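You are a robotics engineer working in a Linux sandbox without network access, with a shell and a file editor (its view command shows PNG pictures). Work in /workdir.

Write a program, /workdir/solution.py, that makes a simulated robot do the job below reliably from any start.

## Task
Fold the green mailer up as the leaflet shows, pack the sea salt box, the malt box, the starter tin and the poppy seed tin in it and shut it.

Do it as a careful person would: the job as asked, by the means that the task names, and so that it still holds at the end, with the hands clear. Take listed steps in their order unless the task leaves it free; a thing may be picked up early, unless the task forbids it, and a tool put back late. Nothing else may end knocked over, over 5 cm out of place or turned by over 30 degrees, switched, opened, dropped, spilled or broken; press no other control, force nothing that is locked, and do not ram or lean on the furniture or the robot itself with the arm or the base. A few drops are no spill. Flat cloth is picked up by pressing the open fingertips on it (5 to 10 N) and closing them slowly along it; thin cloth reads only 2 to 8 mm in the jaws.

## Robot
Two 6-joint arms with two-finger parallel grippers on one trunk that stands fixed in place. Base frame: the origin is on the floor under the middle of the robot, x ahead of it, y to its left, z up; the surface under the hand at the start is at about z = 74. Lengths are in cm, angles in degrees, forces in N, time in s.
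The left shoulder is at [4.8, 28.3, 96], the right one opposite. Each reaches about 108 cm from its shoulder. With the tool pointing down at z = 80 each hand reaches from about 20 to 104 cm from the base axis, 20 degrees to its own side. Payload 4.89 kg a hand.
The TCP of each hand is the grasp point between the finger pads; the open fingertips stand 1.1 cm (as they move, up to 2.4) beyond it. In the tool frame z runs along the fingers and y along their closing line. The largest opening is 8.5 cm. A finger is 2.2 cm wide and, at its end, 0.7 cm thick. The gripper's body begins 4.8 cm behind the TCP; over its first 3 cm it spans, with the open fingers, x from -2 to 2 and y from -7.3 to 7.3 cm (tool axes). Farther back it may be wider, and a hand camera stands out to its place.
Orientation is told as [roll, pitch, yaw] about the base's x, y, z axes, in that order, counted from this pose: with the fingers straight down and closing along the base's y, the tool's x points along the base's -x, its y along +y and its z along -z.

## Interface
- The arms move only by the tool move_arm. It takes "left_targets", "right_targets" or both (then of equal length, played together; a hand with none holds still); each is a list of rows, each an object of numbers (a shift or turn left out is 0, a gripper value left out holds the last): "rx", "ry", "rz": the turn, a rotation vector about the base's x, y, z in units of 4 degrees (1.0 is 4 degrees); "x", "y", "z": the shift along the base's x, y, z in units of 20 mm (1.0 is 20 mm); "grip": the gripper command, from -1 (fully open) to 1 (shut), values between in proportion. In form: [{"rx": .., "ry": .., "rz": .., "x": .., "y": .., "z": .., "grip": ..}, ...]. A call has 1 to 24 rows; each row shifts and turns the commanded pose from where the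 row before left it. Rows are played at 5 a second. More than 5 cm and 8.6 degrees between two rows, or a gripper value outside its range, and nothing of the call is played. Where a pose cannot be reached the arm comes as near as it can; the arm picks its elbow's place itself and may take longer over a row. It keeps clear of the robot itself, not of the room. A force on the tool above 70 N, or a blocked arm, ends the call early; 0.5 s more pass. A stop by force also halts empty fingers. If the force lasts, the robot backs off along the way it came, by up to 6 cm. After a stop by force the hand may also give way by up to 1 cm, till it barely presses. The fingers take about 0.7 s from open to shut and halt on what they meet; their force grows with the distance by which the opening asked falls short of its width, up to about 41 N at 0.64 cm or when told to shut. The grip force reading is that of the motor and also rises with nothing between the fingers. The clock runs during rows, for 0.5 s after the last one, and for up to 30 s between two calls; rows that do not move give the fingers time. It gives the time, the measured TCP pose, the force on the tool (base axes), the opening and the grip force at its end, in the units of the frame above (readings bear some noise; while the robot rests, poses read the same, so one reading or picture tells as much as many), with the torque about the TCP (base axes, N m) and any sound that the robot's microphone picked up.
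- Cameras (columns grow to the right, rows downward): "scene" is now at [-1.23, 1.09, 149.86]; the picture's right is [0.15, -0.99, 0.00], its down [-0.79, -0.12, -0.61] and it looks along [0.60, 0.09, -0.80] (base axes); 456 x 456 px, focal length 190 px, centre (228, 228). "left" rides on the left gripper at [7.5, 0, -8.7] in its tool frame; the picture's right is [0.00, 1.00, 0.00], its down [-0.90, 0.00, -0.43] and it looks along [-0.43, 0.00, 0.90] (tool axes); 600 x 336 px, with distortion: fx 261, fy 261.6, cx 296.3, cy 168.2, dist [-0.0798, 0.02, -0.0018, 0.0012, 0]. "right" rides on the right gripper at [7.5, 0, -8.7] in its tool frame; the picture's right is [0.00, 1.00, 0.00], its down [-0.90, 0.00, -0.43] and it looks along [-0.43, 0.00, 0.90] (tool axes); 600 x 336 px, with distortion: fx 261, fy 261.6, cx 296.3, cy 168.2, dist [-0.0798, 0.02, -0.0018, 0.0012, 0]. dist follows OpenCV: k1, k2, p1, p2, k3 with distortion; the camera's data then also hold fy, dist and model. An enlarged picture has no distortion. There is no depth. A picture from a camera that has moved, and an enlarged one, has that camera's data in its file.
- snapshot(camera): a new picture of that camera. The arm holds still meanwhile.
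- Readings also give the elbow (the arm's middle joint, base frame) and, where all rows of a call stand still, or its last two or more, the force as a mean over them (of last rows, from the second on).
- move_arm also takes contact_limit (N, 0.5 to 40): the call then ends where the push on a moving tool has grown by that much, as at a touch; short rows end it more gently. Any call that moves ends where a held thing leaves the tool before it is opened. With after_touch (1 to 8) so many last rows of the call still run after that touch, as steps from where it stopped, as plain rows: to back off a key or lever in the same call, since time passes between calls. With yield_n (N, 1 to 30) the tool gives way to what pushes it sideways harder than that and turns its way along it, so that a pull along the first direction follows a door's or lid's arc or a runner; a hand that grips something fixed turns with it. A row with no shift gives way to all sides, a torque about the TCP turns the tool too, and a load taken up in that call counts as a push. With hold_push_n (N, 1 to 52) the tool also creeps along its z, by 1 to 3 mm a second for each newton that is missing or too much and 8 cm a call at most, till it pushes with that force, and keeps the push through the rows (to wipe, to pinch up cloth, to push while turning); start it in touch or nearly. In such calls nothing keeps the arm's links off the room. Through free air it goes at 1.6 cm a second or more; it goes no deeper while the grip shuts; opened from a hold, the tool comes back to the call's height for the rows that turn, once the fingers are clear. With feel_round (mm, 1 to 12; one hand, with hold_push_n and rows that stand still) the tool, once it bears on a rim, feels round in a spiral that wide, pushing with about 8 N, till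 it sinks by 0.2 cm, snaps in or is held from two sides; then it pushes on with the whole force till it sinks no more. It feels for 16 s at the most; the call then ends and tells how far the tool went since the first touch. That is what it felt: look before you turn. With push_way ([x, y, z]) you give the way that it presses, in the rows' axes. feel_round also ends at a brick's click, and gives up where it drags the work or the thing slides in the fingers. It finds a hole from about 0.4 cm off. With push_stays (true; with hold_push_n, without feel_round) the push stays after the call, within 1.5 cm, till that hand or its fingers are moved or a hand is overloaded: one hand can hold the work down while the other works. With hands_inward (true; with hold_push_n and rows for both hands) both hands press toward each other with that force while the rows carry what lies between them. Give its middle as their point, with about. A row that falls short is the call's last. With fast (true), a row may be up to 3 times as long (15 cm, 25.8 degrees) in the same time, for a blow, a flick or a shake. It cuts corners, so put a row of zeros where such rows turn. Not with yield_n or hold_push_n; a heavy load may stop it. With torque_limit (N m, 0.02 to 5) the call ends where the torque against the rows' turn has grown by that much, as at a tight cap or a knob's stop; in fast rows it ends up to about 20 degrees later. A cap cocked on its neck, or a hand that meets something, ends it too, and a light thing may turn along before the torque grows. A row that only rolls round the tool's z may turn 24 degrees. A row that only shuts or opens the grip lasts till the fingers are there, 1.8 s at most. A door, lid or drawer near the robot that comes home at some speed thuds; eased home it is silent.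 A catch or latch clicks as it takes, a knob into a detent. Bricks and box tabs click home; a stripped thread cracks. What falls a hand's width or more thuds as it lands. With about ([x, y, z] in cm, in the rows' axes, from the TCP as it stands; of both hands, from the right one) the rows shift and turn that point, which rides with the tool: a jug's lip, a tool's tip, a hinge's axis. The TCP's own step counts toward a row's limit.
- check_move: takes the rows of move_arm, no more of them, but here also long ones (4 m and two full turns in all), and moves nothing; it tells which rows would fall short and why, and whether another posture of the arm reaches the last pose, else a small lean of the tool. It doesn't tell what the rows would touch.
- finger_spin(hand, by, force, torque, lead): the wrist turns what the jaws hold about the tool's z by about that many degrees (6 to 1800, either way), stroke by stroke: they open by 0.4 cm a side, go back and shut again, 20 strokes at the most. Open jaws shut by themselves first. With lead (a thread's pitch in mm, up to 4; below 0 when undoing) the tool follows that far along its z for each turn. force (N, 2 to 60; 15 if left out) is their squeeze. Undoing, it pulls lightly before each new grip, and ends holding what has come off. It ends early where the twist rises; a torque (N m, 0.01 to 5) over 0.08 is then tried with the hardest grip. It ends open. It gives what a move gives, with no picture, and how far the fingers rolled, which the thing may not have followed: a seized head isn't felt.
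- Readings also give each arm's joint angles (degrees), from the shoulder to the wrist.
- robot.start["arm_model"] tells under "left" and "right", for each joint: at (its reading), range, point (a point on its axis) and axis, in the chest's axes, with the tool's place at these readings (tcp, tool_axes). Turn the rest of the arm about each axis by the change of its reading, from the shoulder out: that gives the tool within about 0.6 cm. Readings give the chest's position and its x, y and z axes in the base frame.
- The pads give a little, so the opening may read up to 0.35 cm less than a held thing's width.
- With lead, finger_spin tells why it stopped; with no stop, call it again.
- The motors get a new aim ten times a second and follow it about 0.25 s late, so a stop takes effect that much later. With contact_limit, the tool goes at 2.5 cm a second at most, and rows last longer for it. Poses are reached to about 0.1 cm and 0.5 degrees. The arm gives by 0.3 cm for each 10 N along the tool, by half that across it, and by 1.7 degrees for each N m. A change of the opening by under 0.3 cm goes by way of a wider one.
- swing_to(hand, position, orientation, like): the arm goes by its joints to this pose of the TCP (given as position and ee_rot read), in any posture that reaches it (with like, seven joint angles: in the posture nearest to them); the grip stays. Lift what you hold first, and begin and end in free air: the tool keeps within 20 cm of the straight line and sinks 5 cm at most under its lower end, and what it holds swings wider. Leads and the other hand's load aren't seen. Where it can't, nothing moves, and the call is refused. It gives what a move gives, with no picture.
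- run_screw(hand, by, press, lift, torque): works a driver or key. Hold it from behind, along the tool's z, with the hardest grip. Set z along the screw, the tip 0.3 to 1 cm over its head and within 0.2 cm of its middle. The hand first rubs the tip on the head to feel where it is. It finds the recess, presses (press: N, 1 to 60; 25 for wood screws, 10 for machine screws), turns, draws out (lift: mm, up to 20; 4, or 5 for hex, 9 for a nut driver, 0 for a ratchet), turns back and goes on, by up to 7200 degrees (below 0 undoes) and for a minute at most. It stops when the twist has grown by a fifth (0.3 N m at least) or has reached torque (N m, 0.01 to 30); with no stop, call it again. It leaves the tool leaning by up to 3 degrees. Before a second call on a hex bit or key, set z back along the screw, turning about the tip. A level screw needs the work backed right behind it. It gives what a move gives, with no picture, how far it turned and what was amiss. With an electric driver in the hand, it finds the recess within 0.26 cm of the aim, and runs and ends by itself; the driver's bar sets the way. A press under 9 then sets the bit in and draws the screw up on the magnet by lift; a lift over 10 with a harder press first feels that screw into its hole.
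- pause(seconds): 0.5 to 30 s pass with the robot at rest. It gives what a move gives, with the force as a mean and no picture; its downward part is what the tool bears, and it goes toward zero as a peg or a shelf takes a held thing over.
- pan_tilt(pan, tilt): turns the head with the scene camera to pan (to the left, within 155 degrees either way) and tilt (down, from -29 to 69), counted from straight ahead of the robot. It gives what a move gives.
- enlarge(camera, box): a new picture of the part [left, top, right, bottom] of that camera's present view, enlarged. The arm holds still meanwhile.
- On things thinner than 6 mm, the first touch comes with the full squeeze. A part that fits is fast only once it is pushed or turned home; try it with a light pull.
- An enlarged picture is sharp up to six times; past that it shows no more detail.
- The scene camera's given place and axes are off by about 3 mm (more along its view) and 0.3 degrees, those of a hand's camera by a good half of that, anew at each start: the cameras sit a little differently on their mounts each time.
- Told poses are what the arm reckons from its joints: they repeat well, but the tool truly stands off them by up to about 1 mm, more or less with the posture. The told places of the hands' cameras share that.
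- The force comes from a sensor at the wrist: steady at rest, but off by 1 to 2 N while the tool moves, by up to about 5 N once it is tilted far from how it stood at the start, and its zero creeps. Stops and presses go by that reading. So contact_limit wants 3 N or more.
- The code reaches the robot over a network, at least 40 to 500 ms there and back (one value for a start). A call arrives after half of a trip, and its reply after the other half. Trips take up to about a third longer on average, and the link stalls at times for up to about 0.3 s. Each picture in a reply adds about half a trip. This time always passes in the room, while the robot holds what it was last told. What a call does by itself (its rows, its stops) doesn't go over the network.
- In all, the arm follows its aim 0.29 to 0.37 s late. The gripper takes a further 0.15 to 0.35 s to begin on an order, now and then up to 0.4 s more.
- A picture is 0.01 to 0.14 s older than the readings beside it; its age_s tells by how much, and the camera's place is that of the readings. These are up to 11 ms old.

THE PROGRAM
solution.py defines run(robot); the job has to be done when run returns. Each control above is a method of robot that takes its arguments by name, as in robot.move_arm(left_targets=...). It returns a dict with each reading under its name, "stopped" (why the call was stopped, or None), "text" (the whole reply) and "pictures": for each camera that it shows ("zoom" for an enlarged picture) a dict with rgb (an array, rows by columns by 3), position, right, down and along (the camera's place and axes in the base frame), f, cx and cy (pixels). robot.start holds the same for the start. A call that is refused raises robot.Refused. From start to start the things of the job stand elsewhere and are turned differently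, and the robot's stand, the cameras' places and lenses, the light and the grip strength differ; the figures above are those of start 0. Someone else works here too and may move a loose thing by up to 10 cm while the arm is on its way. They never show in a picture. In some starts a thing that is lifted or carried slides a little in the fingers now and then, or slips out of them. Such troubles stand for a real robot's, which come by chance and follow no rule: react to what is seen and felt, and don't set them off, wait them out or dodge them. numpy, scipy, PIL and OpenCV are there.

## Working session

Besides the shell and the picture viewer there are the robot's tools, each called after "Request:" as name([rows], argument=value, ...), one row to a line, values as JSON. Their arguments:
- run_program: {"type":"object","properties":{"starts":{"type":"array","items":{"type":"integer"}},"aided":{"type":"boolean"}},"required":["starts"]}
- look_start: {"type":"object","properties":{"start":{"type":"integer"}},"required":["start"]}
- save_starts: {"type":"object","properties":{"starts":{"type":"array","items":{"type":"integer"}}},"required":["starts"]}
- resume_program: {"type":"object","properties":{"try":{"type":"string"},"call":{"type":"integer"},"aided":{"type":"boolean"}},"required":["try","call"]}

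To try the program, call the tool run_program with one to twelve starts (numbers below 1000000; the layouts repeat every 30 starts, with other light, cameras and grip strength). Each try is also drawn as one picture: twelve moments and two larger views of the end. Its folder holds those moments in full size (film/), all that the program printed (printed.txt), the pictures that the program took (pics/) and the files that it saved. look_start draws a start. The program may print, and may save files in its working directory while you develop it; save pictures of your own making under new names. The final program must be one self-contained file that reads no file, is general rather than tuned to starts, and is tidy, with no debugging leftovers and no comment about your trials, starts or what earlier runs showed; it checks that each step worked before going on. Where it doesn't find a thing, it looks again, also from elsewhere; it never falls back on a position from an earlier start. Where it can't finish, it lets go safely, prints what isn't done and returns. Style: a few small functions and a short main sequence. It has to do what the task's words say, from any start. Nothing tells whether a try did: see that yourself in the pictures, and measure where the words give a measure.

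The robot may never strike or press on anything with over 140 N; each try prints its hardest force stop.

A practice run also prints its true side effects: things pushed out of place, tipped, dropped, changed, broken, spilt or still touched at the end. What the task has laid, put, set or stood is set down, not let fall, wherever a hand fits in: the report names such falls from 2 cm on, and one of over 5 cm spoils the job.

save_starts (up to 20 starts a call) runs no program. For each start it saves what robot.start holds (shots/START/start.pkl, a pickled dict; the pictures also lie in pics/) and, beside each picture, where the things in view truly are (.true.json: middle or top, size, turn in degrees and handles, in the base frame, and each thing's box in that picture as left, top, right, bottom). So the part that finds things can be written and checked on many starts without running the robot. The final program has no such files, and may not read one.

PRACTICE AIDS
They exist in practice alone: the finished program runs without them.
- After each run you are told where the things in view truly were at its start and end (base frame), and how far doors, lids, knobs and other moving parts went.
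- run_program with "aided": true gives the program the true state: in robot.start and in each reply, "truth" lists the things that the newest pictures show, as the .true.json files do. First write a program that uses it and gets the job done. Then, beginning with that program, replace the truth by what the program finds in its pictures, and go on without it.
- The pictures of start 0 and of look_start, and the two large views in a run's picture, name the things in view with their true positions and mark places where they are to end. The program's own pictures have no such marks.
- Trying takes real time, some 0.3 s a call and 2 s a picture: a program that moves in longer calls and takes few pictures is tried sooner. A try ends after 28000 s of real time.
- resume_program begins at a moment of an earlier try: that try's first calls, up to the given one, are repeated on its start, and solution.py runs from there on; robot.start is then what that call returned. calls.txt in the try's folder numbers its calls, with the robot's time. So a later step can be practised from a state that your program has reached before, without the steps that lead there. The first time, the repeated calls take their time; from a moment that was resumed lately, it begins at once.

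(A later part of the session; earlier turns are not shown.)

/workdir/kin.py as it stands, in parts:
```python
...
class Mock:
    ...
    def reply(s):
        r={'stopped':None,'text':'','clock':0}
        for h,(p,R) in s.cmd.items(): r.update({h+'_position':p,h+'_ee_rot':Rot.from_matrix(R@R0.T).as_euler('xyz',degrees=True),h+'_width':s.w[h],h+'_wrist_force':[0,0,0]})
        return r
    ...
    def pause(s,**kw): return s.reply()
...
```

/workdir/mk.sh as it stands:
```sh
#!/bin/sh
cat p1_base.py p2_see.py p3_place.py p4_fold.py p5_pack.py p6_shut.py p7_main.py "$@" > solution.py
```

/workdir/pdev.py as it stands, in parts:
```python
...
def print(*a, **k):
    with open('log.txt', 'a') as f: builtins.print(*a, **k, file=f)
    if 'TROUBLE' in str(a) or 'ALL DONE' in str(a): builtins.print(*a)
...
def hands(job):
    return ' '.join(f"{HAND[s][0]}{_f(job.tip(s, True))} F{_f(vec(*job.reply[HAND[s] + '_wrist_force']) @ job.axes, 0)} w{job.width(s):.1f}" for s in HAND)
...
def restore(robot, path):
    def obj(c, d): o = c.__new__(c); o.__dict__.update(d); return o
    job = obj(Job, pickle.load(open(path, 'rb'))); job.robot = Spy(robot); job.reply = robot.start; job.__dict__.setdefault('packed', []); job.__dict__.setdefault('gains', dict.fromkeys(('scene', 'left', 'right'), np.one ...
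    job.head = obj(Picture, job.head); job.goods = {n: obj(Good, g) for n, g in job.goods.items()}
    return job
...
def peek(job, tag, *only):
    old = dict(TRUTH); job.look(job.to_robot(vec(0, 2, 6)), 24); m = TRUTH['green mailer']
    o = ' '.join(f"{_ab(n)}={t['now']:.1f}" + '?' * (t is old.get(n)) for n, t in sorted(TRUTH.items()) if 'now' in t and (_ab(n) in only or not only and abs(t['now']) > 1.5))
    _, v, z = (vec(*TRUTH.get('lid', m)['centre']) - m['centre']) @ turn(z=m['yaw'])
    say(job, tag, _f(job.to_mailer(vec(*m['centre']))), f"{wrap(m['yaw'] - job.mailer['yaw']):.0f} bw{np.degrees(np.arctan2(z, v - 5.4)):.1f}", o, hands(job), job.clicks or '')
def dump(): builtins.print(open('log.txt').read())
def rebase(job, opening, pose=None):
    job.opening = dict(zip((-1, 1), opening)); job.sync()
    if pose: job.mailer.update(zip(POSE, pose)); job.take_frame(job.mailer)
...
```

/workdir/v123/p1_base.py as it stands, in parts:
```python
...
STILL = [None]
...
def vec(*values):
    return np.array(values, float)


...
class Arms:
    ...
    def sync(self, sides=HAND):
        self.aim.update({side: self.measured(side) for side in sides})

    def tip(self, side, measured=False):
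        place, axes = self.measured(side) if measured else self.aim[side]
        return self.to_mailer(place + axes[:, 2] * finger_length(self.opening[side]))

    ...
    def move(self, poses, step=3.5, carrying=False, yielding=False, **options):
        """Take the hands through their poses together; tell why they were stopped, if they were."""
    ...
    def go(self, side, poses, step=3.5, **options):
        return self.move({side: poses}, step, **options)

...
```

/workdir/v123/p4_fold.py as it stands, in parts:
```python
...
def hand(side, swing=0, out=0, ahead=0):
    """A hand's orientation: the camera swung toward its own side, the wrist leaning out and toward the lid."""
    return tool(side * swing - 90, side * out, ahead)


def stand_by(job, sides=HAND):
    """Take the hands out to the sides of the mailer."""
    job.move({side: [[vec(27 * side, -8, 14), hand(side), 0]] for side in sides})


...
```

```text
129s #71 TROUBLE fold_back_wall a hand was stopped: stopped in row 5 (left hand): the force on the tool passed its limit at 70 N (the readings are from after the stop); the commanded pose is now the measured one l[-17.6 0.0 1.0] F[0 -1 0] w6.3 r[5.9 22.5 8.5] F[-1 -1 0] w0.0
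ALL DONE err [-0.07 0.01] 0.1 | BW=90 FW=83 LBE=90 LFE=89 LIW=98 LLW=89 LOW=90 LWT=82 LID=92 RBE=90 RFE=90 RIW=95 RLW=93 ROW=90 RWT=84 TF=87 sea [-3.1 0.1 1.2] malt[3.0 -0.1 1.2] star[-3.4 0.1 3.1] popp[3.6 -0.2 3.1]

start 842: the program ran to its end; ended at 653 s after 338 calls; force stops 0; side effects: none; picture: runs/130_start842/film.png
truly, at the start (base frame, cm): green mailer middle [72.8, 5.4, 74.1], turned -79.0 degrees; sea salt box middle [73.7, 37.6, 74.9], turned 98.0 degrees; green mailer inside top [73.2, 5.5, 74.3], turned -79.0 degrees; malt box middle [90.5, -14.4, 74.9], turned -1.0 degrees; starter tin middle [101.1, 27.1, 74.9], turned -136.0 degrees; poppy seed tin middle [94.5, -24.4, 74.9], turned 23.0 degrees; green mailer left inner wall middle [69.1, 24.2, 74.1], turned to 0.0 degrees (shut 90.0, open 0.0); blue handle middle [70.9, 56.0, 77.0], turned 0.0 degrees; green mailer left wall top middle [69.7, 20.9, 74.1], turned to 0.0 degrees (shut 90.0, open 0.0); green mailer left outer wall middle [70.4, 17.6, 74.1], turned to -0.0 degrees (shut 90.0, open 0.0); red handle middle [80.9, 55.0, 77.0], turned 0.0 degrees; green mailer left front ear middle [62.4, 14.9, 74.1], turned to -0.0 degrees (shut 90.0, open 0.0); green mailer left back ear middle [78.7, 18.2, 74.1], turned to 0.0 degrees (shut 90.0, open 0.0); yellow handle middle [69.9, 64.5, 77.0], turned 0.0 degrees; green handle middle [79.9, 63.5, 77.0], turned 0.0 degrees; green mailer left lid wing middle [87.2, 18.9, 74.1], turned to 0.0 degrees (shut 90.0, open 0.0)
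truly, at the end (base frame, cm): green mailer middle [73.1, 0.6, 74.1], turned -91.0 degrees; sea salt box middle [73.5, 3.7, 75.2], turned 178.0 degrees; green mailer inside top [73.5, 0.6, 74.3], turned -91.0 degrees; malt box middle [73.4, -2.2, 75.2], turned -1.0 degrees; starter tin middle [73.3, 4.2, 77.1], turned -137.0 degrees; green mailer right wall top middle [72.9, -8.4, 80.3], turned to 84.9 degrees (shut 90.0, open 0.0); green mailer left wall top middle [73.3, 9.6, 80.3], turned to 83.8 degrees (shut 90.0, open 0.0); green mailer left front ear middle [69.9, 9.7, 77.3], turned to 89.4 degrees (shut 90.0, open 0.0); green mailer right front ear middle [69.5, -8.3, 77.3], turned to 89.6 degrees (shut 90.0, open 0.0); green mailer right outer wall middle [72.9, -8.7, 77.2], turned to 89.5 degrees (shut 90.0, open 0.0); green mailer left outer wall middle [73.3, 10.0, 77.2], turned to 89.6 degrees (shut 90.0, open 0.0); green mailer left inner wall middle [73.3, 9.3, 77.3], turned to 95.5 degrees (shut 90.0, open 0.0); green mailer right inner wall middle [72.9, -8.0, 77.3], turned to 94.4 degrees (shut 90.0, open 0.0); green mailer left lid wing middle [73.4, 8.9, 77.8], turned to 89.0 degrees (shut 90.0, open 0.0); green mailer right lid wing middle [73.0, -7.5, 77.8], turned to 93.2 degrees (shut 90.0, open 0.0); green mailer lid middle [73.1, 0.6, 80.0], turned to 91.7 degrees (shut 90.0, open 0.0)
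truly, parts that move: green mailer left inner wall turns from 90 (shut) to 0 (open) degrees: 0 at the start, 0 to 108.9 on the way, 95.5 at the end; green mailer left wall top turns from 90 (shut) to 0 (open) degrees: 0 at the start, 0 to 99.1 on the way, 83.8 at the end; green mailer left outer wall turns from 90 (shut) to 0 (open) degrees: -0 at the start, -0 to 90.3 on the way, 89.6 at the end; green mailer left front ear turns from 90 (shut) to 0 (open) degrees: -0 at the start, -0 to 166.9 on the way, 89.4 at the end; green mailer left back ear turns from 90 (shut) to 0 (open) degrees: 0 at the start, -71.6 to 158.5 on the way, 89.5 at the end; green mailer left lid wing turns from 90 (shut) to 0 (open) degrees: 0 at the start, 0 to 155.8 on the way, 89 at the end; green mailer back wall turns from 90 (shut) to 0 (open) degrees: -0 at the start, -0.3 to 161.3 on the way, 90.8 at the end; green mailer lid turns from 90 (shut) to 0 (open) degrees: -0 at the start, -5.2 to 91.7 on the way, 91.7 at the end
ALL DONE err [-0.02 -0.01] -0.2 | BW=91 FW=83 LBE=90 LFE=89 LIW=96 LLW=89 LOW=90 LWT=84 LID=92 RBE=90 RFE=90 RIW=94 RLW=93 ROW=90 RWT=85 TF=88 sea [-3.1 0.3 1.2] malt[2.8 0.4 1.2] star[-3.6 0.1 3.1] popp[3.4 0.2 3.1]
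```

```bash
cd /workdir && sed -n 1,30p runs/130_start835/log.txt | cut -c1-260; sed -n 58,80p runs/130_start835/calls.txt; grep -c "" runs/130_*/log.txt; grep -h "TROUBLE\|stop:" runs/130_*/log.txt | cut -c1-110 | sort | uniq -c; grep -l "passed its limit" runs/*/log.txt | tail -20
```

```text
21s #11 calibrate edge [60.00 0.00] corr [0.05 -0.04 0.00]
21s #11 SAVED calibrate
23s #15 choose_goal [67.0 0.0 -90.0] from [72.3 -3.3 -112.6] err [-0.09 -0.02] 0.4 | malt[95 -38]m0.10 e[0.2 0.1] popp[68 -37]m0.16 e[0.5 -0.2] sea [88 26]m0.09 e[0.3 0.3] star[72 30]m0.14 e[0.4 0.3]
43s #24 slide_blank [-14 6 14 -6] from [72.3 -3.3 -112.6] to [71.9 -3.5 -90.0] l[-12.1 12.6 0.1] F[-0 -1 0] w0.0 r[19.2 -2.7 0.2] F[-0 -0 -0] w0.0 None
66s #37 slide_blank [-14 6 14 6] from [72.1 -4.3 -90.7] to [67.0 -0.0 -90.0] l[-15.7 7.7 0.2] F[0 -0 0] w0.0 r[15.6 7.6 0.2] F[-0 -2 4] w0.0 None
86s #50 slide_blank [-14 6 14 6] from [67.6 -1.2 -89.8] to [67.0 -0.5 -90.0] l[-15.1 7.7 0.1] F[-0 -0 -0] w0.0 r[16.2 7.6 0.2] F[0 -1 0] w0.0 None
89s #54 place_blank [66.9 -1.0 -89.9] err [-0.10 -0.06] 0.1 | 
89s #54 SAVED place_blank
105s #61 observe [67.0 -0.9 -89.2] e[-0.1 -0.0]-0
   stop: stopped in row 2 (left hand): the held thing left the tool
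120s #68 observe [66.9 -0.8 -88.9] e[-0.1 0.0]0 back=46/46
   stop: stopped in row 5 (left hand): the force on the tool passed its limit at 70 N (the readings are from after the stop)
129s #71 TROUBLE fold_back_wall a hand was stopped: stopped in row 5 (left hand): the force on the tool passed its limit at 70 N (the readings are from after the stop); the commanded pose is now the measured one l[-17.6 0.0 1.0] F[0 -1 0] w6.3 r[5.9 22.5 8.5] 
err [-0.06 -0.06] 0.1 | BW=46
141s #77 observe [67.0 -0.8 -88.8] e[-0.1 -0.0]0 back=45/45
   stop: stopped in row 2 (left hand): the held thing left the tool
180s #95 observe [66.8 -0.9 -89.3] e[-0.0 0.0]-0 back=93/92
180s #95 SAVED fold_back_wall
202s #103 pinch w0.32 g35
208s #107 observe [71.8 -0.9 -89.2] e[-0.1 -0.0]-0 front=88/90
208s #108 observe [71.8 -0.9 -89.2] e[-0.1 0.0]-0
208s #108 SAVED fold_front_wall
220s #113 observe [71.8 -0.9 -89.3] e[-0.1 0.0]-0 back=79/79 LBE=100/81
230s #118 observe [71.8 -0.9 -89.3] e[-0.1 0.0]-0 back=80/81 LFE=80/86
239s #121 pinch w0.29 g35
245s #125 observe [71.8 -1.0 -89.3] e[-0.0 0.0]-0
245s #125 SAVED hand-1
259s #130 observe [71.8 -0.9 -89.2] e[-0.1 0.0]-0 back=78/78 RBE=81/82
271s #135 observe [71.8 -0.9 -89.2] e[-0.1 0.0]-0 back=82/82 RFE=100/87
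271s #136 observe [71.8 -0.9 -89.2] e[-0.1 0.0]-0 back=82/82
58 101.3 s move_arm
59 103.5 s move_arm
60 105.3 s move_arm
61 105.3 s enlarge
62 111.2 s move_arm
63 114.1 s move_arm
64 115.2 s move_arm
65 116.1 s move_arm
66 117.8 s move_arm
67 120.3 s move_arm
68 120.4 s enlarge
69 125.7 s move_arm
70 127.6 s move_arm
71 129.4 s move_arm
72 129.5 s enlarge
73 130.9 s move_arm
74 134.0 s move_arm
75 137.6 s move_arm
76 140.8 s move_arm
77 140.8 s enlarge
78 145.2 s move_arm
79 147.0 s move_arm
80 148.7 s move_arm
runs/130_start723/log.txt:86
runs/130_start744/log.txt:81
runs/130_start765/log.txt:77
runs/130_start779/log.txt:79
runs/130_start793/log.txt:84
runs/130_start800/log.txt:77
runs/130_start807/log.txt:88
runs/130_start814/log.txt:77
runs/130_start821/log.txt:82
runs/130_start828/log.txt:85
runs/130_start835/log.txt:82
runs/130_start842/log.txt:79
      1    stop: stopped in row 1 (left hand): the held thing left the tool
      2    stop: stopped in row 19 (right hand): the held thing left the tool
     14    stop: stopped in row 2 (left hand): the held thing left the tool
      9    stop: stopped in row 2 (right hand): the held thing left the tool
      7    stop: stopped in row 24 (left hand): the held thing left the tool
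      1    stop: stopped in row 24 (right hand): the held thing left the tool
      1    stop: stopped in row 5 (left hand): the force on the tool passed its limit at 70 N (the readings are from a
      3    stop: stopped in row 6 (right hand): the held thing left the tool
      1    stop: stopped in row 8 (left hand): the held thing left the tool
      2    stop: stopped in row 8 (right hand): the held thing left the tool
      1    stop: stopped in row 9 (right hand): the held thing left the tool
      1 129s #71 TROUBLE fold_back_wall a hand was stopped: stopped in row 5 (left hand): the force on the tool passed
runs/130_start835/log.txt
```

```bash
cd /workdir && cat > main.py <<'EOF'
def run(robot):
    job = restore(robot, '/workdir/runs/130_start835/job_place_blank.pkl')
    rebase(job, (6.5, 0), (66.9, -0.8, -88.9))
    builtins.print(hands(job))
    t = job.go(-1, [job.tip(-1) - (0, 0, 2.6)], 0.3, contact_limit=4)
    builtins.print(t, hands(job), job.reply['clock'], job.reply['text'][:700])
    try: job.go(-1, [STILL] * 5, hold_push_n=18, push_way=[0, 0, -1], push_stays=True)
    except Trouble as e: builtins.print(e)
    builtins.print(hands(job), job.reply['clock'], job.reply['text'][:900])
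EOF
./mk.sh pdev.py main.py
```

```text
(no output)
```

Request:
resume_program(try="130_start835", call=69, aided=true)

```text
start 835: the program ran to its end; ended at 130 s after 2 calls; force stops 0; side effects: kit box left inner is still touched; picture: runs/131_start835/film.png
truly, at the start (base frame, cm): green mailer middle [72.3, -3.4, 74.1], turned -113.0 degrees; sea salt box middle [88.1, 25.3, 74.9], turned 89.0 degrees; green mailer inside top [72.7, -3.6, 74.3], turned -113.0 degrees; malt box middle [94.7, -37.6, 74.9], turned 83.0 degrees; starter tin middle [71.2, 29.8, 74.9], turned -55.0 degrees; poppy seed tin middle [67.6, -36.4, 74.9], turned -37.0 degrees; green mailer left front ear middle [69.0, 10.3, 74.1], turned to -0.0 degrees (shut 90.0, open 0.0); green mailer left wall top middle [78.4, 11.1, 74.1], turned to 0.0 degrees (shut 90.0, open 0.0); green mailer left inner wall middle [79.7, 14.2, 74.1], turned to 0.0 degrees (shut 90.0, open 0.0); green mailer left outer wall middle [77.1, 8.0, 74.1], turned to -0.0 degrees (shut 90.0, open 0.0); green mailer front wall middle [64.5, -0.2, 74.1], turned to 0.0 degrees (shut 90.0, open 0.0); green mailer right inner wall middle [64.9, -21.1, 74.1], turned to 0.0 degrees (shut 90.0, open 0.0); green mailer right wall top middle [66.2, -18.0, 74.1], turned to 0.0 degrees (shut 90.0, open 0.0); green mailer right outer wall middle [67.5, -14.9, 74.1], turned to -0.0 degrees (shut 90.0, open 0.0); green mailer right back ear middle [75.6, -17.1, 74.1], turned to 0.0 degrees (shut 90.0, open 0.0); blue handle middle [70.9, 46.0, 77.0], turned 0.0 degrees
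truly, at the end (base frame, cm): green mailer middle [67.0, -0.9, 74.2], turned -89.0 degrees; sea salt box middle [88.1, 25.3, 74.9], turned 89.0 degrees; green mailer inside top [67.4, -0.9, 74.3], turned -89.0 degrees; malt box middle [94.7, -37.6, 74.9], turned 83.0 degrees; starter tin middle [71.2, 29.8, 74.9], turned -55.0 degrees; poppy seed tin middle [67.6, -36.4, 74.9], turned -37.0 degrees; green mailer left inner wall middle [66.6, 18.2, 74.1], turned to 0.5 degrees (shut 90.0, open 0.0); green mailer left wall top middle [66.7, 14.9, 74.1], turned to -0.5 degrees (shut 90.0, open 0.0); green mailer left outer wall middle [66.7, 11.5, 74.1], turned to -0.0 degrees (shut 90.0, open 0.0); green mailer right lid wing middle [80.5, -11.1, 82.3], turned to 0.0 degrees (shut 90.0, open 0.0); green mailer tuck flap middle [85.7, -0.6, 88.1], turned to 1.4 degrees (shut 90.0, open 0.0); green mailer left back ear middle [74.2, 10.6, 76.2], turned to 0.0 degrees (shut 90.0, open 0.0); green mailer left front ear middle [58.5, 10.3, 74.2], turned to 0.1 degrees (shut 90.0, open 0.0); green mailer lid middle [80.3, -0.7, 82.3], turned to 0.9 degrees (shut 90.0, open 0.0); green mailer left lid wing middle [80.1, 9.7, 82.3], turned to 0.0 degrees (shut 90.0, open 0.0); green mailer right back ear middle [74.6, -12.2, 76.2], turned to 0.0 degrees (shut 90.0, open 0.0)
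truly, parts that move: green mailer left front ear turns from 90 (shut) to 0 (open) degrees: -0 at the start, -0 to 0.1 on the way, 0.1 at the end; green mailer left wall top turns from 90 (shut) to 0 (open) degrees: 0 at the start, -0.5 to 0 on the way, -0.5 at the end; green mailer left inner wall turns from 90 (shut) to 0 (open) degrees: 0 at the start, 0 to 0.5 on the way, 0.5 at the end; green mailer left outer wall turns from 90 (shut) to 0 (open) degrees: -0 at the start, -0 to 0.1 on the way, -0 at the end; green mailer front wall turns from 90 (shut) to 0 (open) degrees: 0 at the start, -2.9 to 1.4 on the way, 1.3 at the end; green mailer right inner wall turns from 90 (shut) to 0 (open) degrees: 0 at the start, 0 to 0 on the way, -0 at the end; green mailer right wall top turns from 90 (shut) to 0 (open) degrees: 0 at the start, 0 to 0.1 on the way, 0.1 at the end; green mailer right outer wall turns from 90 (shut) to 0 (open) degrees: -0 at the start, -0 to -0 on the way, 0 at the end
l[-17.4 -0.0 1.9] F[1 -1 -0] w6.5 r[5.9 22.6 8.6] F[-1 -1 0] w0.0
stopped in row 7 (left hand): the force on the tool changed by as much as was asked; the commanded pose now lies on the row's line, as far along as the tool got l[-17.4 0.0 0.8] F[0 -1 1] w6.5 r[5.9 22.6 8.6] F[-1 -1 -0] w0.0 127.6 clock: 127.6
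left_position: [66.58, 17.52, 76.33]
left_ee_rot: [-0.1, -30.2, -89.0]
left_wrist_force: [-0.7, -0.1, 1.2]
left_moment: [0.0, -0.09, 0.02]
left_width: 6.55
left_gripper_force: 0.2
left_joint angles: [-1.0, 39.4, 0.0, 104.3, 143.5, 59.8, -90.0]
left_elbow: [33.02, 41.83, 128.91]
right_position: [89.53, -8.31, 83.83]
right_ee_rot: [55.6, -19.6, 12.1]
right_wrist_force: [-0.9, 1.1, -0.3]
right_moment: [-0.11, -0.1, 0.0]
right_width: 0.0
right_gripper_force: 29.1
right_joint angles: [-0.1, 64.4, 0.0, 52.8, 118.4, 32.2, -21.9]
right_elbow: [44.29, -41.4, 114.41]
left joints allow a turn about the tool's z of: [80.0, -260.0]
chest position: [-0.0, 0.01, 95.99]
chest axes: [[1.0, 0.0, 
l[-17.4 0.0 0.7] F[3 -4 19] w6.7 r[5.9 22.5 8.6] F[-1 -1 0] w0.0 130.0 clock: 130.0
left_position: [66.6, 17.48, 76.21]
left_ee_rot: [-0.2, -30.2, -89.0]
left_wrist_force: [-3.6, -2.8, 19.1]
left_mean force: [-2.78, -1.32, 16.22]
left_still pressing with: 18
left_moment: [0.01, 0.19, 0.05]
left_width: 6.69
left_gripper_force: 7.2
left_joint angles: [-1.0, 39.6, 0.0, 104.1, 143.5, 59.8, -90.1]
left_elbow: [33.11, 41.81, 128.72]
right_position: [89.5, -8.33, 83.87]
right_ee_rot: [55.6, -19.7, 12.1]
right_wrist_force: [-0.9, 1.0, 0.3]
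right_mean force: [-0.92, 1.06, 0.03]
right_moment: [-0.18, -0.1, 0.0]
right_width: 0.0
right_gripper_force: 28.7
right_joint angles: [-0.1, 64.4, 0.0, 52.8, 118.4, 32.2, -21.9]
right_elbow: [44.29, -41.4, 114.41]
left joints allow a turn about the tool's z of: [80.0, -260.0]
chest position: [-0.04, -0.01, 95.99]
chest axes: [[1.0, 0.0, 0.0005], [0.0, 1.0, 0.0002], [-0.0005, -0.0002, 1.0]]
head pan, tilt: [-0.4, 46.4]
```

```bash
cd /workdir && cat > main.py <<'EOF'
def run(robot):
    job = restore(robot, '/workdir/runs/130_start835/job_place_blank.pkl')
    rebase(job, (6.5, 0), (66.9, -0.8, -88.9))
    builtins.print(hands(job), job.reply['text'][:330])
    try: job.go(-1, [STILL] * 5, hold_push_n=18, push_way=[0, 0, -1], push_stays=True)
    except Trouble as e: builtins.print(e)
    builtins.print(hands(job), job.reply['clock'], job.reply['text'][:500])
EOF
./mk.sh pdev.py main.py
```

```text
(no output)
```

Request:
resume_program(try="130_start835", call=70, aided=true)

```text
start 835: the program ran to its end; ended at 130 s after 1 calls; force stops 0; side effects: kit box left inner is still touched; picture: runs/132_start835/film.png
truly, at the start (base frame, cm): green mailer middle [72.3, -3.4, 74.1], turned -113.0 degrees; sea salt box middle [88.1, 25.3, 74.9], turned 89.0 degrees; green mailer inside top [72.7, -3.6, 74.3], turned -113.0 degrees; malt box middle [94.7, -37.6, 74.9], turned 83.0 degrees; starter tin middle [71.2, 29.8, 74.9], turned -55.0 degrees; poppy seed tin middle [67.6, -36.4, 74.9], turned -37.0 degrees; green mailer left front ear middle [69.0, 10.3, 74.1], turned to -0.0 degrees (shut 90.0, open 0.0); green mailer left wall top middle [78.4, 11.1, 74.1], turned to 0.0 degrees (shut 90.0, open 0.0); green mailer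 left inner wall middle [79.7, 14.2, 74.1], turned to 0.0 degrees (shut 90.0, open 0.0); green mailer left outer wall middle [77.1, 8.0, 74.1], turned to -0.0 degrees (shut 90.0, open 0.0); green mailer front wall middle [64.5, -0.2, 74.1], turned to 0.0 degrees (shut 90.0, open 0.0); green mailer right inner wall middle [64.9, -21.1, 74.1], turned to 0.0 degrees (shut 90.0, open 0.0); green mailer right wall top middle [66.2, -18.0, 74.1], turned to 0.0 degrees (shut 90.0, open 0.0); green mailer right outer wall middle [67.5, -14.9, 74.1], turned to -0.0 degrees (shut 90.0, open 0.0); green mailer right back ear middle [75.6, -17.1, 74.1], turned to 0.0 degrees (shut 90.0, open 0.0); blue handle middle [70.9, 46.0, 77.0], turned 0.0 degrees
truly, at the end (base frame, cm): green mailer middle [67.0, -0.9, 74.2], turned -89.0 degrees; sea salt box middle [88.1, 25.3, 74.9], turned 89.0 degrees; green mailer inside top [67.4, -0.9, 74.3], turned -89.0 degrees; malt box middle [94.7, -37.6, 74.9], turned 83.0 degrees; starter tin middle [71.2, 29.8, 74.9], turned -55.0 degrees; poppy seed tin middle [67.6, -36.4, 74.9], turned -37.0 degrees; green mailer left inner wall middle [66.6, 18.2, 74.1], turned to 0.5 degrees (shut 90.0, open 0.0); green mailer left wall top middle [66.7, 14.9, 74.1], turned to -0.4 degrees (shut 90.0, open 0.0); green mailer left outer wall middle [66.7, 11.5, 74.2], turned to -0.0 degrees (shut 90.0, open 0.0); green mailer right lid wing middle [80.4, -11.1, 82.3], turned to 0.0 degrees (shut 90.0, open 0.0); green mailer tuck flap middle [85.6, -0.6, 88.1], turned to 1.4 degrees (shut 90.0, open 0.0); green mailer left back ear middle [74.2, 10.6, 76.2], turned to 0.0 degrees (shut 90.0, open 0.0); green mailer left front ear middle [58.4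, 10.3, 74.2], turned to 0.1 degrees (shut 90.0, open 0.0); green mailer lid middle [80.2, -0.7, 82.3], turned to 0.9 degrees (shut 90.0, open 0.0); green mailer left lid wing middle [80.1, 9.8, 82.3], turned to 0.0 degrees (shut 90.0, open 0.0); green mailer right back ear middle [74.6, -12.2, 76.2], turned to 0.0 degrees (shut 90.0, open 0.0)
truly, parts that move: green mailer left front ear turns from 90 (shut) to 0 (open) degrees: -0 at the start, -0 to 0.1 on the way, 0.1 at the end; green mailer left wall top turns from 90 (shut) to 0 (open) degrees: 0 at the start, -0.4 to 0 on the way, -0.4 at the end; green mailer left inner wall turns from 90 (shut) to 0 (open) degrees: 0 at the start, 0 to 0.5 on the way, 0.5 at the end; green mailer left outer wall turns from 90 (shut) to 0 (open) degrees: -0 at the start, -0 to 0.1 on the way, -0 at the end; green mailer front wall turns from 90 (shut) to 0 (open) degrees: 0 at the start, 0 to 0 on the way, 0 at the end; green mailer right inner wall turns from 90 (shut) to 0 (open) degrees: 0 at the start, 0 to 0 on the way, 0 at the end; green mailer right wall top turns from 90 (shut) to 0 (open) degrees: 0 at the start, 0 to 0 on the way, 0 at the end; green mailer right outer wall turns from 90 (shut) to 0 (open) degrees: -0 at the start, -0 to -0 on the way, -0 at the end
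l[-17.4 0.0 0.8] F[0 -0 0] w6.5 r[5.9 22.6 8.6] F[-1 -1 -1] w0.0 clock: 127.6
left_position: [66.59, 17.52, 76.34]
left_ee_rot: [-0.1, -30.2, -88.9]
left_wrist_force: [-0.4, -0.1, 0.4]
left_moment: [0.01, -0.11, 0.04]
left_width: 6.55
left_gripper_force: 0.5
left_joint angles: [-1.0, 39.4, 0.0, 104.3, 143.5, 59.8, -90.0]
left_elbow: [33.0, 41.8, 128.9]
right_position: [89.53, -8.31, 83.83]
ri
l[-17.4 0.1 0.7] F[4 -2 17] w6.7 r[5.9 22.5 8.6] F[-2 -1 1] w0.0 130.2 clock: 130.2
left_position: [66.62, 17.47, 76.19]
left_ee_rot: [0.0, -30.2, -89.1]
left_wrist_force: [-1.8, -4.1, 17.4]
left_mean force: [-2.68, -0.98, 17.49]
left_still pressing with: 18
left_moment: [0.02, 0.14, 0.06]
left_width: 6.73
left_gripper_force: 4.6
left_joint angles: [-1.0, 39.6, 0.0, 104.2, 143.7, 59.8, -90.1]
left_elbow: [33.1, 41.79, 128.69]
right_position: [89.5, -8.33, 83.87]
right_ee_rot: [55.6, -19.7, 12.1]
right_wrist_force: [-0.8, 1.9, 0.6]
right_mean force: [-0.99, 1.22, -0
```

```bash
cd /workdir; ls *.png | head -50
```

```text
m.png
m1.png
m_667.png
m_702.png
m_end123.png
m_extra.png
m_packed123.png
m_slips.png
```

```bash
cd /workdir
mkdir -p v130 && cp p[1-7]_*.py v130/ && tail -3 runs/130_start842/log.txt | cut -c1-200; tail -2 runs/130_start842/calls.txt
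cat > main.py <<'EOF'
def run(robot):
    job = restore(robot, '/workdir/runs/130_start842/job_shut_lid.pkl')
    job.sync()
    peek(job, 'start', 'FW', 'BW', 'LID', 'TF')
    job.move({-1: [[vec(-12, 8.5, 13), hand(-1, 0, 25), 0], vec(-2, 8.5, 10), vec(-2, 8.5, 3.5), vec(-2, 6.75, 3.5)],
              1: [[vec(12, -9, 13), hand(1, 0, 25), 0], vec(2.5, -9, 10), vec(2.5, -9, 4.5), vec(2.5, -7.6, 4.5)]}, 2)
    peek(job, 'near', 'FW', 'BW', 'LID', 'TF')
    for i in range(7):
        job.go(1, [job.tip(1) + (0, 0.2, 0), STILL, STILL], yielding=True)
        peek(job, f'in{i}', 'FW', 'BW', 'LID', 'TF')
        if abs((vec(*job.reply['right_wrist_force']) @ job.axes)[1]) > 12: break
    job.move({-1: [vec(-2, 8.5, 3.5), vec(-2, 8.5, 12)], 1: [vec(2.5, -9, 4.5), vec(2.5, -9, 12)]}, 1)
    stand_by(job)
    peek(job, 'after')
    robot.pause(seconds=20)
    peek(job, 'later')
    dump()
EOF
./mk.sh pdev.py main.py
```

```text
649s #337 lid_gap -0.10 err [-0.02 -0.01] -0.2 | BW=91 FW=83 LBE=90 LFE=89 LIW=96 LLW=89 LOW=90 LWT=84 LID=92 RBE=90 RFE=90 RIW=94 RLW=93 ROW=90 RWT=85 TF=88
653s #338 SAVED shut_lid
ALL DONE err [-0.02 -0.01] -0.2 | BW=91 FW=83 LBE=90 LFE=89 LIW=96 LLW=89 LOW=90 LWT=84 LID=92 RBE=90 RFE=90 RIW=94 RLW=93 ROW=90 RWT=85 TF=88 sea [-3.1 0.3 1.2] malt[2.8 0.4 1.2] star[-3.6 0.1 3.1] p
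337 649.0 s move_arm
338 652.6 s move_arm
```

Request:
resume_program(try="130_start842", call=338, aided=true)

```text
start 842: the program ran to its end; ended at 696 s after 22 calls; force stops 0; side effects: none; picture: runs/133_start842/film.png
truly, at the start (base frame, cm): green mailer middle [72.8, 5.4, 74.1], turned -79.0 degrees; sea salt box middle [73.7, 37.6, 74.9], turned 98.0 degrees; green mailer inside top [73.2, 5.5, 74.3], turned -79.0 degrees; malt box middle [90.5, -14.4, 74.9], turned -1.0 degrees; starter tin middle [101.1, 27.1, 74.9], turned -136.0 degrees; poppy seed tin middle [94.5, -24.4, 74.9], turned 23.0 degrees; green mailer left inner wall middle [69.1, 24.2, 74.1], turned to 0.0 degrees (shut 90.0, open 0.0); blue handle middle [70.9, 56.0, 77.0], turned 0.0 degrees; green mailer left wall top middle [69.7, 20.9, 74.1], turned to 0.0 degrees (shut 90.0, open 0.0); green mailer left outer wall middle [70.4, 17.6, 74.1], turned to -0.0 degrees (shut 90.0, open 0.0); red handle middle [80.9, 55.0, 77.0], turned 0.0 degrees; green mailer left front ear middle [62.4, 14.9, 74.1], turned to -0.0 degrees (shut 90.0, open 0.0); green mailer left back ear middle [78.7, 18.2, 74.1], turned to 0.0 degrees (shut 90.0, open 0.0); yellow handle middle [69.9, 64.5, 77.0], turned 0.0 degrees; green handle middle [79.9, 63.5, 77.0], turned 0.0 degrees; green mailer left lid wing middle [87.2, 18.9, 74.1], turned to 0.0 degrees (shut 90.0, open 0.0)
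truly, at the end (base frame, cm): green mailer middle [73.4, 0.7, 74.1], turned -90.0 degrees; sea salt box middle [73.8, 3.7, 75.2], turned 180.0 degrees; green mailer inside top [73.8, 0.7, 74.3], turned -90.0 degrees; malt box middle [73.8, -2.2, 75.2], turned 1.0 degrees; starter tin middle [73.6, 4.2, 77.1], turned -136.0 degrees; poppy seed tin middle [73.6, -2.7, 77.1], turned 19.0 degrees; green mailer left wall top middle [73.4, 9.7, 80.3], turned to 83.8 degrees (shut 90.0, open 0.0); green mailer right wall top middle [73.5, -8.4, 80.3], turned to 84.9 degrees (shut 90.0, open 0.0); green mailer right front ear middle [70.4, -8.4, 77.1], turned to 89.5 degrees (shut 90.0, open 0.0); green mailer left front ear middle [70.3, 9.7, 77.1], turned to 89.5 degrees (shut 90.0, open 0.0); green mailer left outer wall middle [73.4, 10.0, 77.2], turned to 89.6 degrees (shut 90.0, open 0.0); green mailer right outer wall middle [73.5, -8.7, 77.2], turned to 89.6 degrees (shut 90.0, open 0.0); green mailer left inner wall middle [73.4, 9.3, 77.3], turned to 95.5 degrees (shut 90.0, open 0.0); green mailer left lid wing middle [73.5, 8.9, 77.8], turned to 89.0 degrees (shut 90.0, open 0.0); green mailer right inner wall middle [73.5, -8.0, 77.3], turned to 94.4 degrees (shut 90.0, open 0.0); green mailer right lid wing middle [73.6, -7.4, 77.8], turned to 93.2 degrees (shut 90.0, open 0.0)
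truly, parts that move: green mailer left inner wall turns from 90 (shut) to 0 (open) degrees: 0 at the start, 0 to 108.9 on the way, 95.5 at the end; green mailer left wall top turns from 90 (shut) to 0 (open) degrees: 0 at the start, 0 to 99.1 on the way, 83.8 at the end; green mailer left outer wall turns from 90 (shut) to 0 (open) degrees: -0 at the start, -0 to 90.3 on the way, 89.6 at the end; green mailer left front ear turns from 90 (shut) to 0 (open) degrees: -0 at the start, -0 to 166.9 on the way, 89.5 at the end; green mailer left back ear turns from 90 (shut) to 0 (open) degrees: 0 at the start, -71.6 to 158.5 on the way, 89.5 at the end; green mailer left lid wing turns from 90 (shut) to 0 (open) degrees: 0 at the start, 0 to 155.8 on the way, 89 at the end; green mailer back wall turns from 90 (shut) to 0 (open) degrees: -0 at the start, -0.3 to 161.3 on the way, 91 at the end; green mailer lid turns from 90 (shut) to 0 (open) degrees: -0 at the start, -5.2 to 91.7 on the way, 91.5 at the end
0s #1 start [0.0 0.0 0.1] 0 bw180.0  l[-27.0 -8.0 13.9] F[0 0 -1] w0.0 r[27.0 -8.0 14.0] F[-1 0 -0] w0.0 2
658s #3 near [0.0 0.0 0.1] 0 bw132.5 BW=90.9 FW=83.2 LID=91.7 TF=87.7 l[-2.0 6.7 3.5] F[-0 1 -0] w0.0 r[2.5 -7.6 4.4] F[-1 -1 -0] w0.0 2
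660s #5 in0 [0.0 0.0 0.1] 0 bw131.9 BW=90.9 FW=83.2 LID=91.7 TF=87.7 l[-2.0 6.7 3.5] F[-0 2 -0] w0.0 r[2.5 -7.4 4.4] F[-1 -1 0] w0.0 2
661s #7 in1 [0.0 0.2 0.1] 1 bw132.5 BW=90.9 FW=83.2 LID=91.7 TF=87.7 l[-2.0 6.7 3.6] F[-1 3 0] w0.0 r[2.5 -7.2 4.4] F[-0 -1 1] w0.0 2
663s #9 in2 [-0.1 0.3 0.1] 1 bw132.5 BW=90.9 FW=83.3 LID=91.6 TF=87.7 l[-2.1 6.8 3.6] F[-1 6 -0] w0.0 r[2.5 -7.1 4.4] F[-0 -4 1] w0.0 2
664s #11 in3 [-0.1 0.3 0.2] 1 bw133.0 BW=90.9 FW=85.2 LID=91.6 TF=87.8 l[-2.1 6.8 3.6] F[-2 5 -0] w0.0 r[2.5 -6.8 4.4] F[1 -3 0] w0.0 2
666s #13 in4 [-0.1 0.3 0.2] 1 bw132.4 BW=90.9 FW=87.3 LID=91.6 TF=87.9 l[-2.1 6.9 3.6] F[-2 6 -1] w0.0 r[2.5 -6.6 4.5] F[1 -4 -0] w0.0 2
668s #15 in5 [-0.1 0.3 0.2] 1 bw132.4 BW=91.0 FW=88.3 LID=91.6 TF=88.0 l[-2.1 6.9 3.6] F[-2 6 -1] w0.0 r[2.5 -6.5 4.5] F[2 -5 0] w0.0 2
669s #17 in6 [-0.1 0.4 0.1] 1 bw132.5 BW=91.0 FW=89.4 LID=91.5 TF=88.1 l[-2.1 6.9 3.5] F[-2 7 -1] w0.0 r[2.5 -6.3 4.5] F[2 -6 2] w0.0 2
675s #20 after [-0.1 0.3 0.1] 1 bw131.9 BW=91.0? FW=89.4? LBE=89.5? LFE=89.5 LIW=95.5 LLW=89.0 LOW=89.6 LWT=83.8 LID=91.5? RFE=89.5 RIW=94.4 RLW=93.2 ROW=89.6 RWT=84.9 TF=88.0? l[-27.0 -8.0 14.0] F[-0 1 -0] w0.0 r[26.9 -8.0 14.0] F[-2 1 0] w0.0 2
675s #21 later [-0.1 0.3 0.1] 1 bw131.9 BW=91.0? FW=89.4? LBE=89.5? LFE=89.5 LIW=95.5 LLW=89.0 LOW=89.6 LWT=83.8 LID=91.5? RFE=89.5 RIW=94.4 RLW=93.2 ROW=89.6 RWT=84.9 TF=88.0? l[-27.0 -8.0 14.0] F[-0 1 -0] w0.0 r[26.9 -8.0 14.0] F[-2 1 0] w0.0 2
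```

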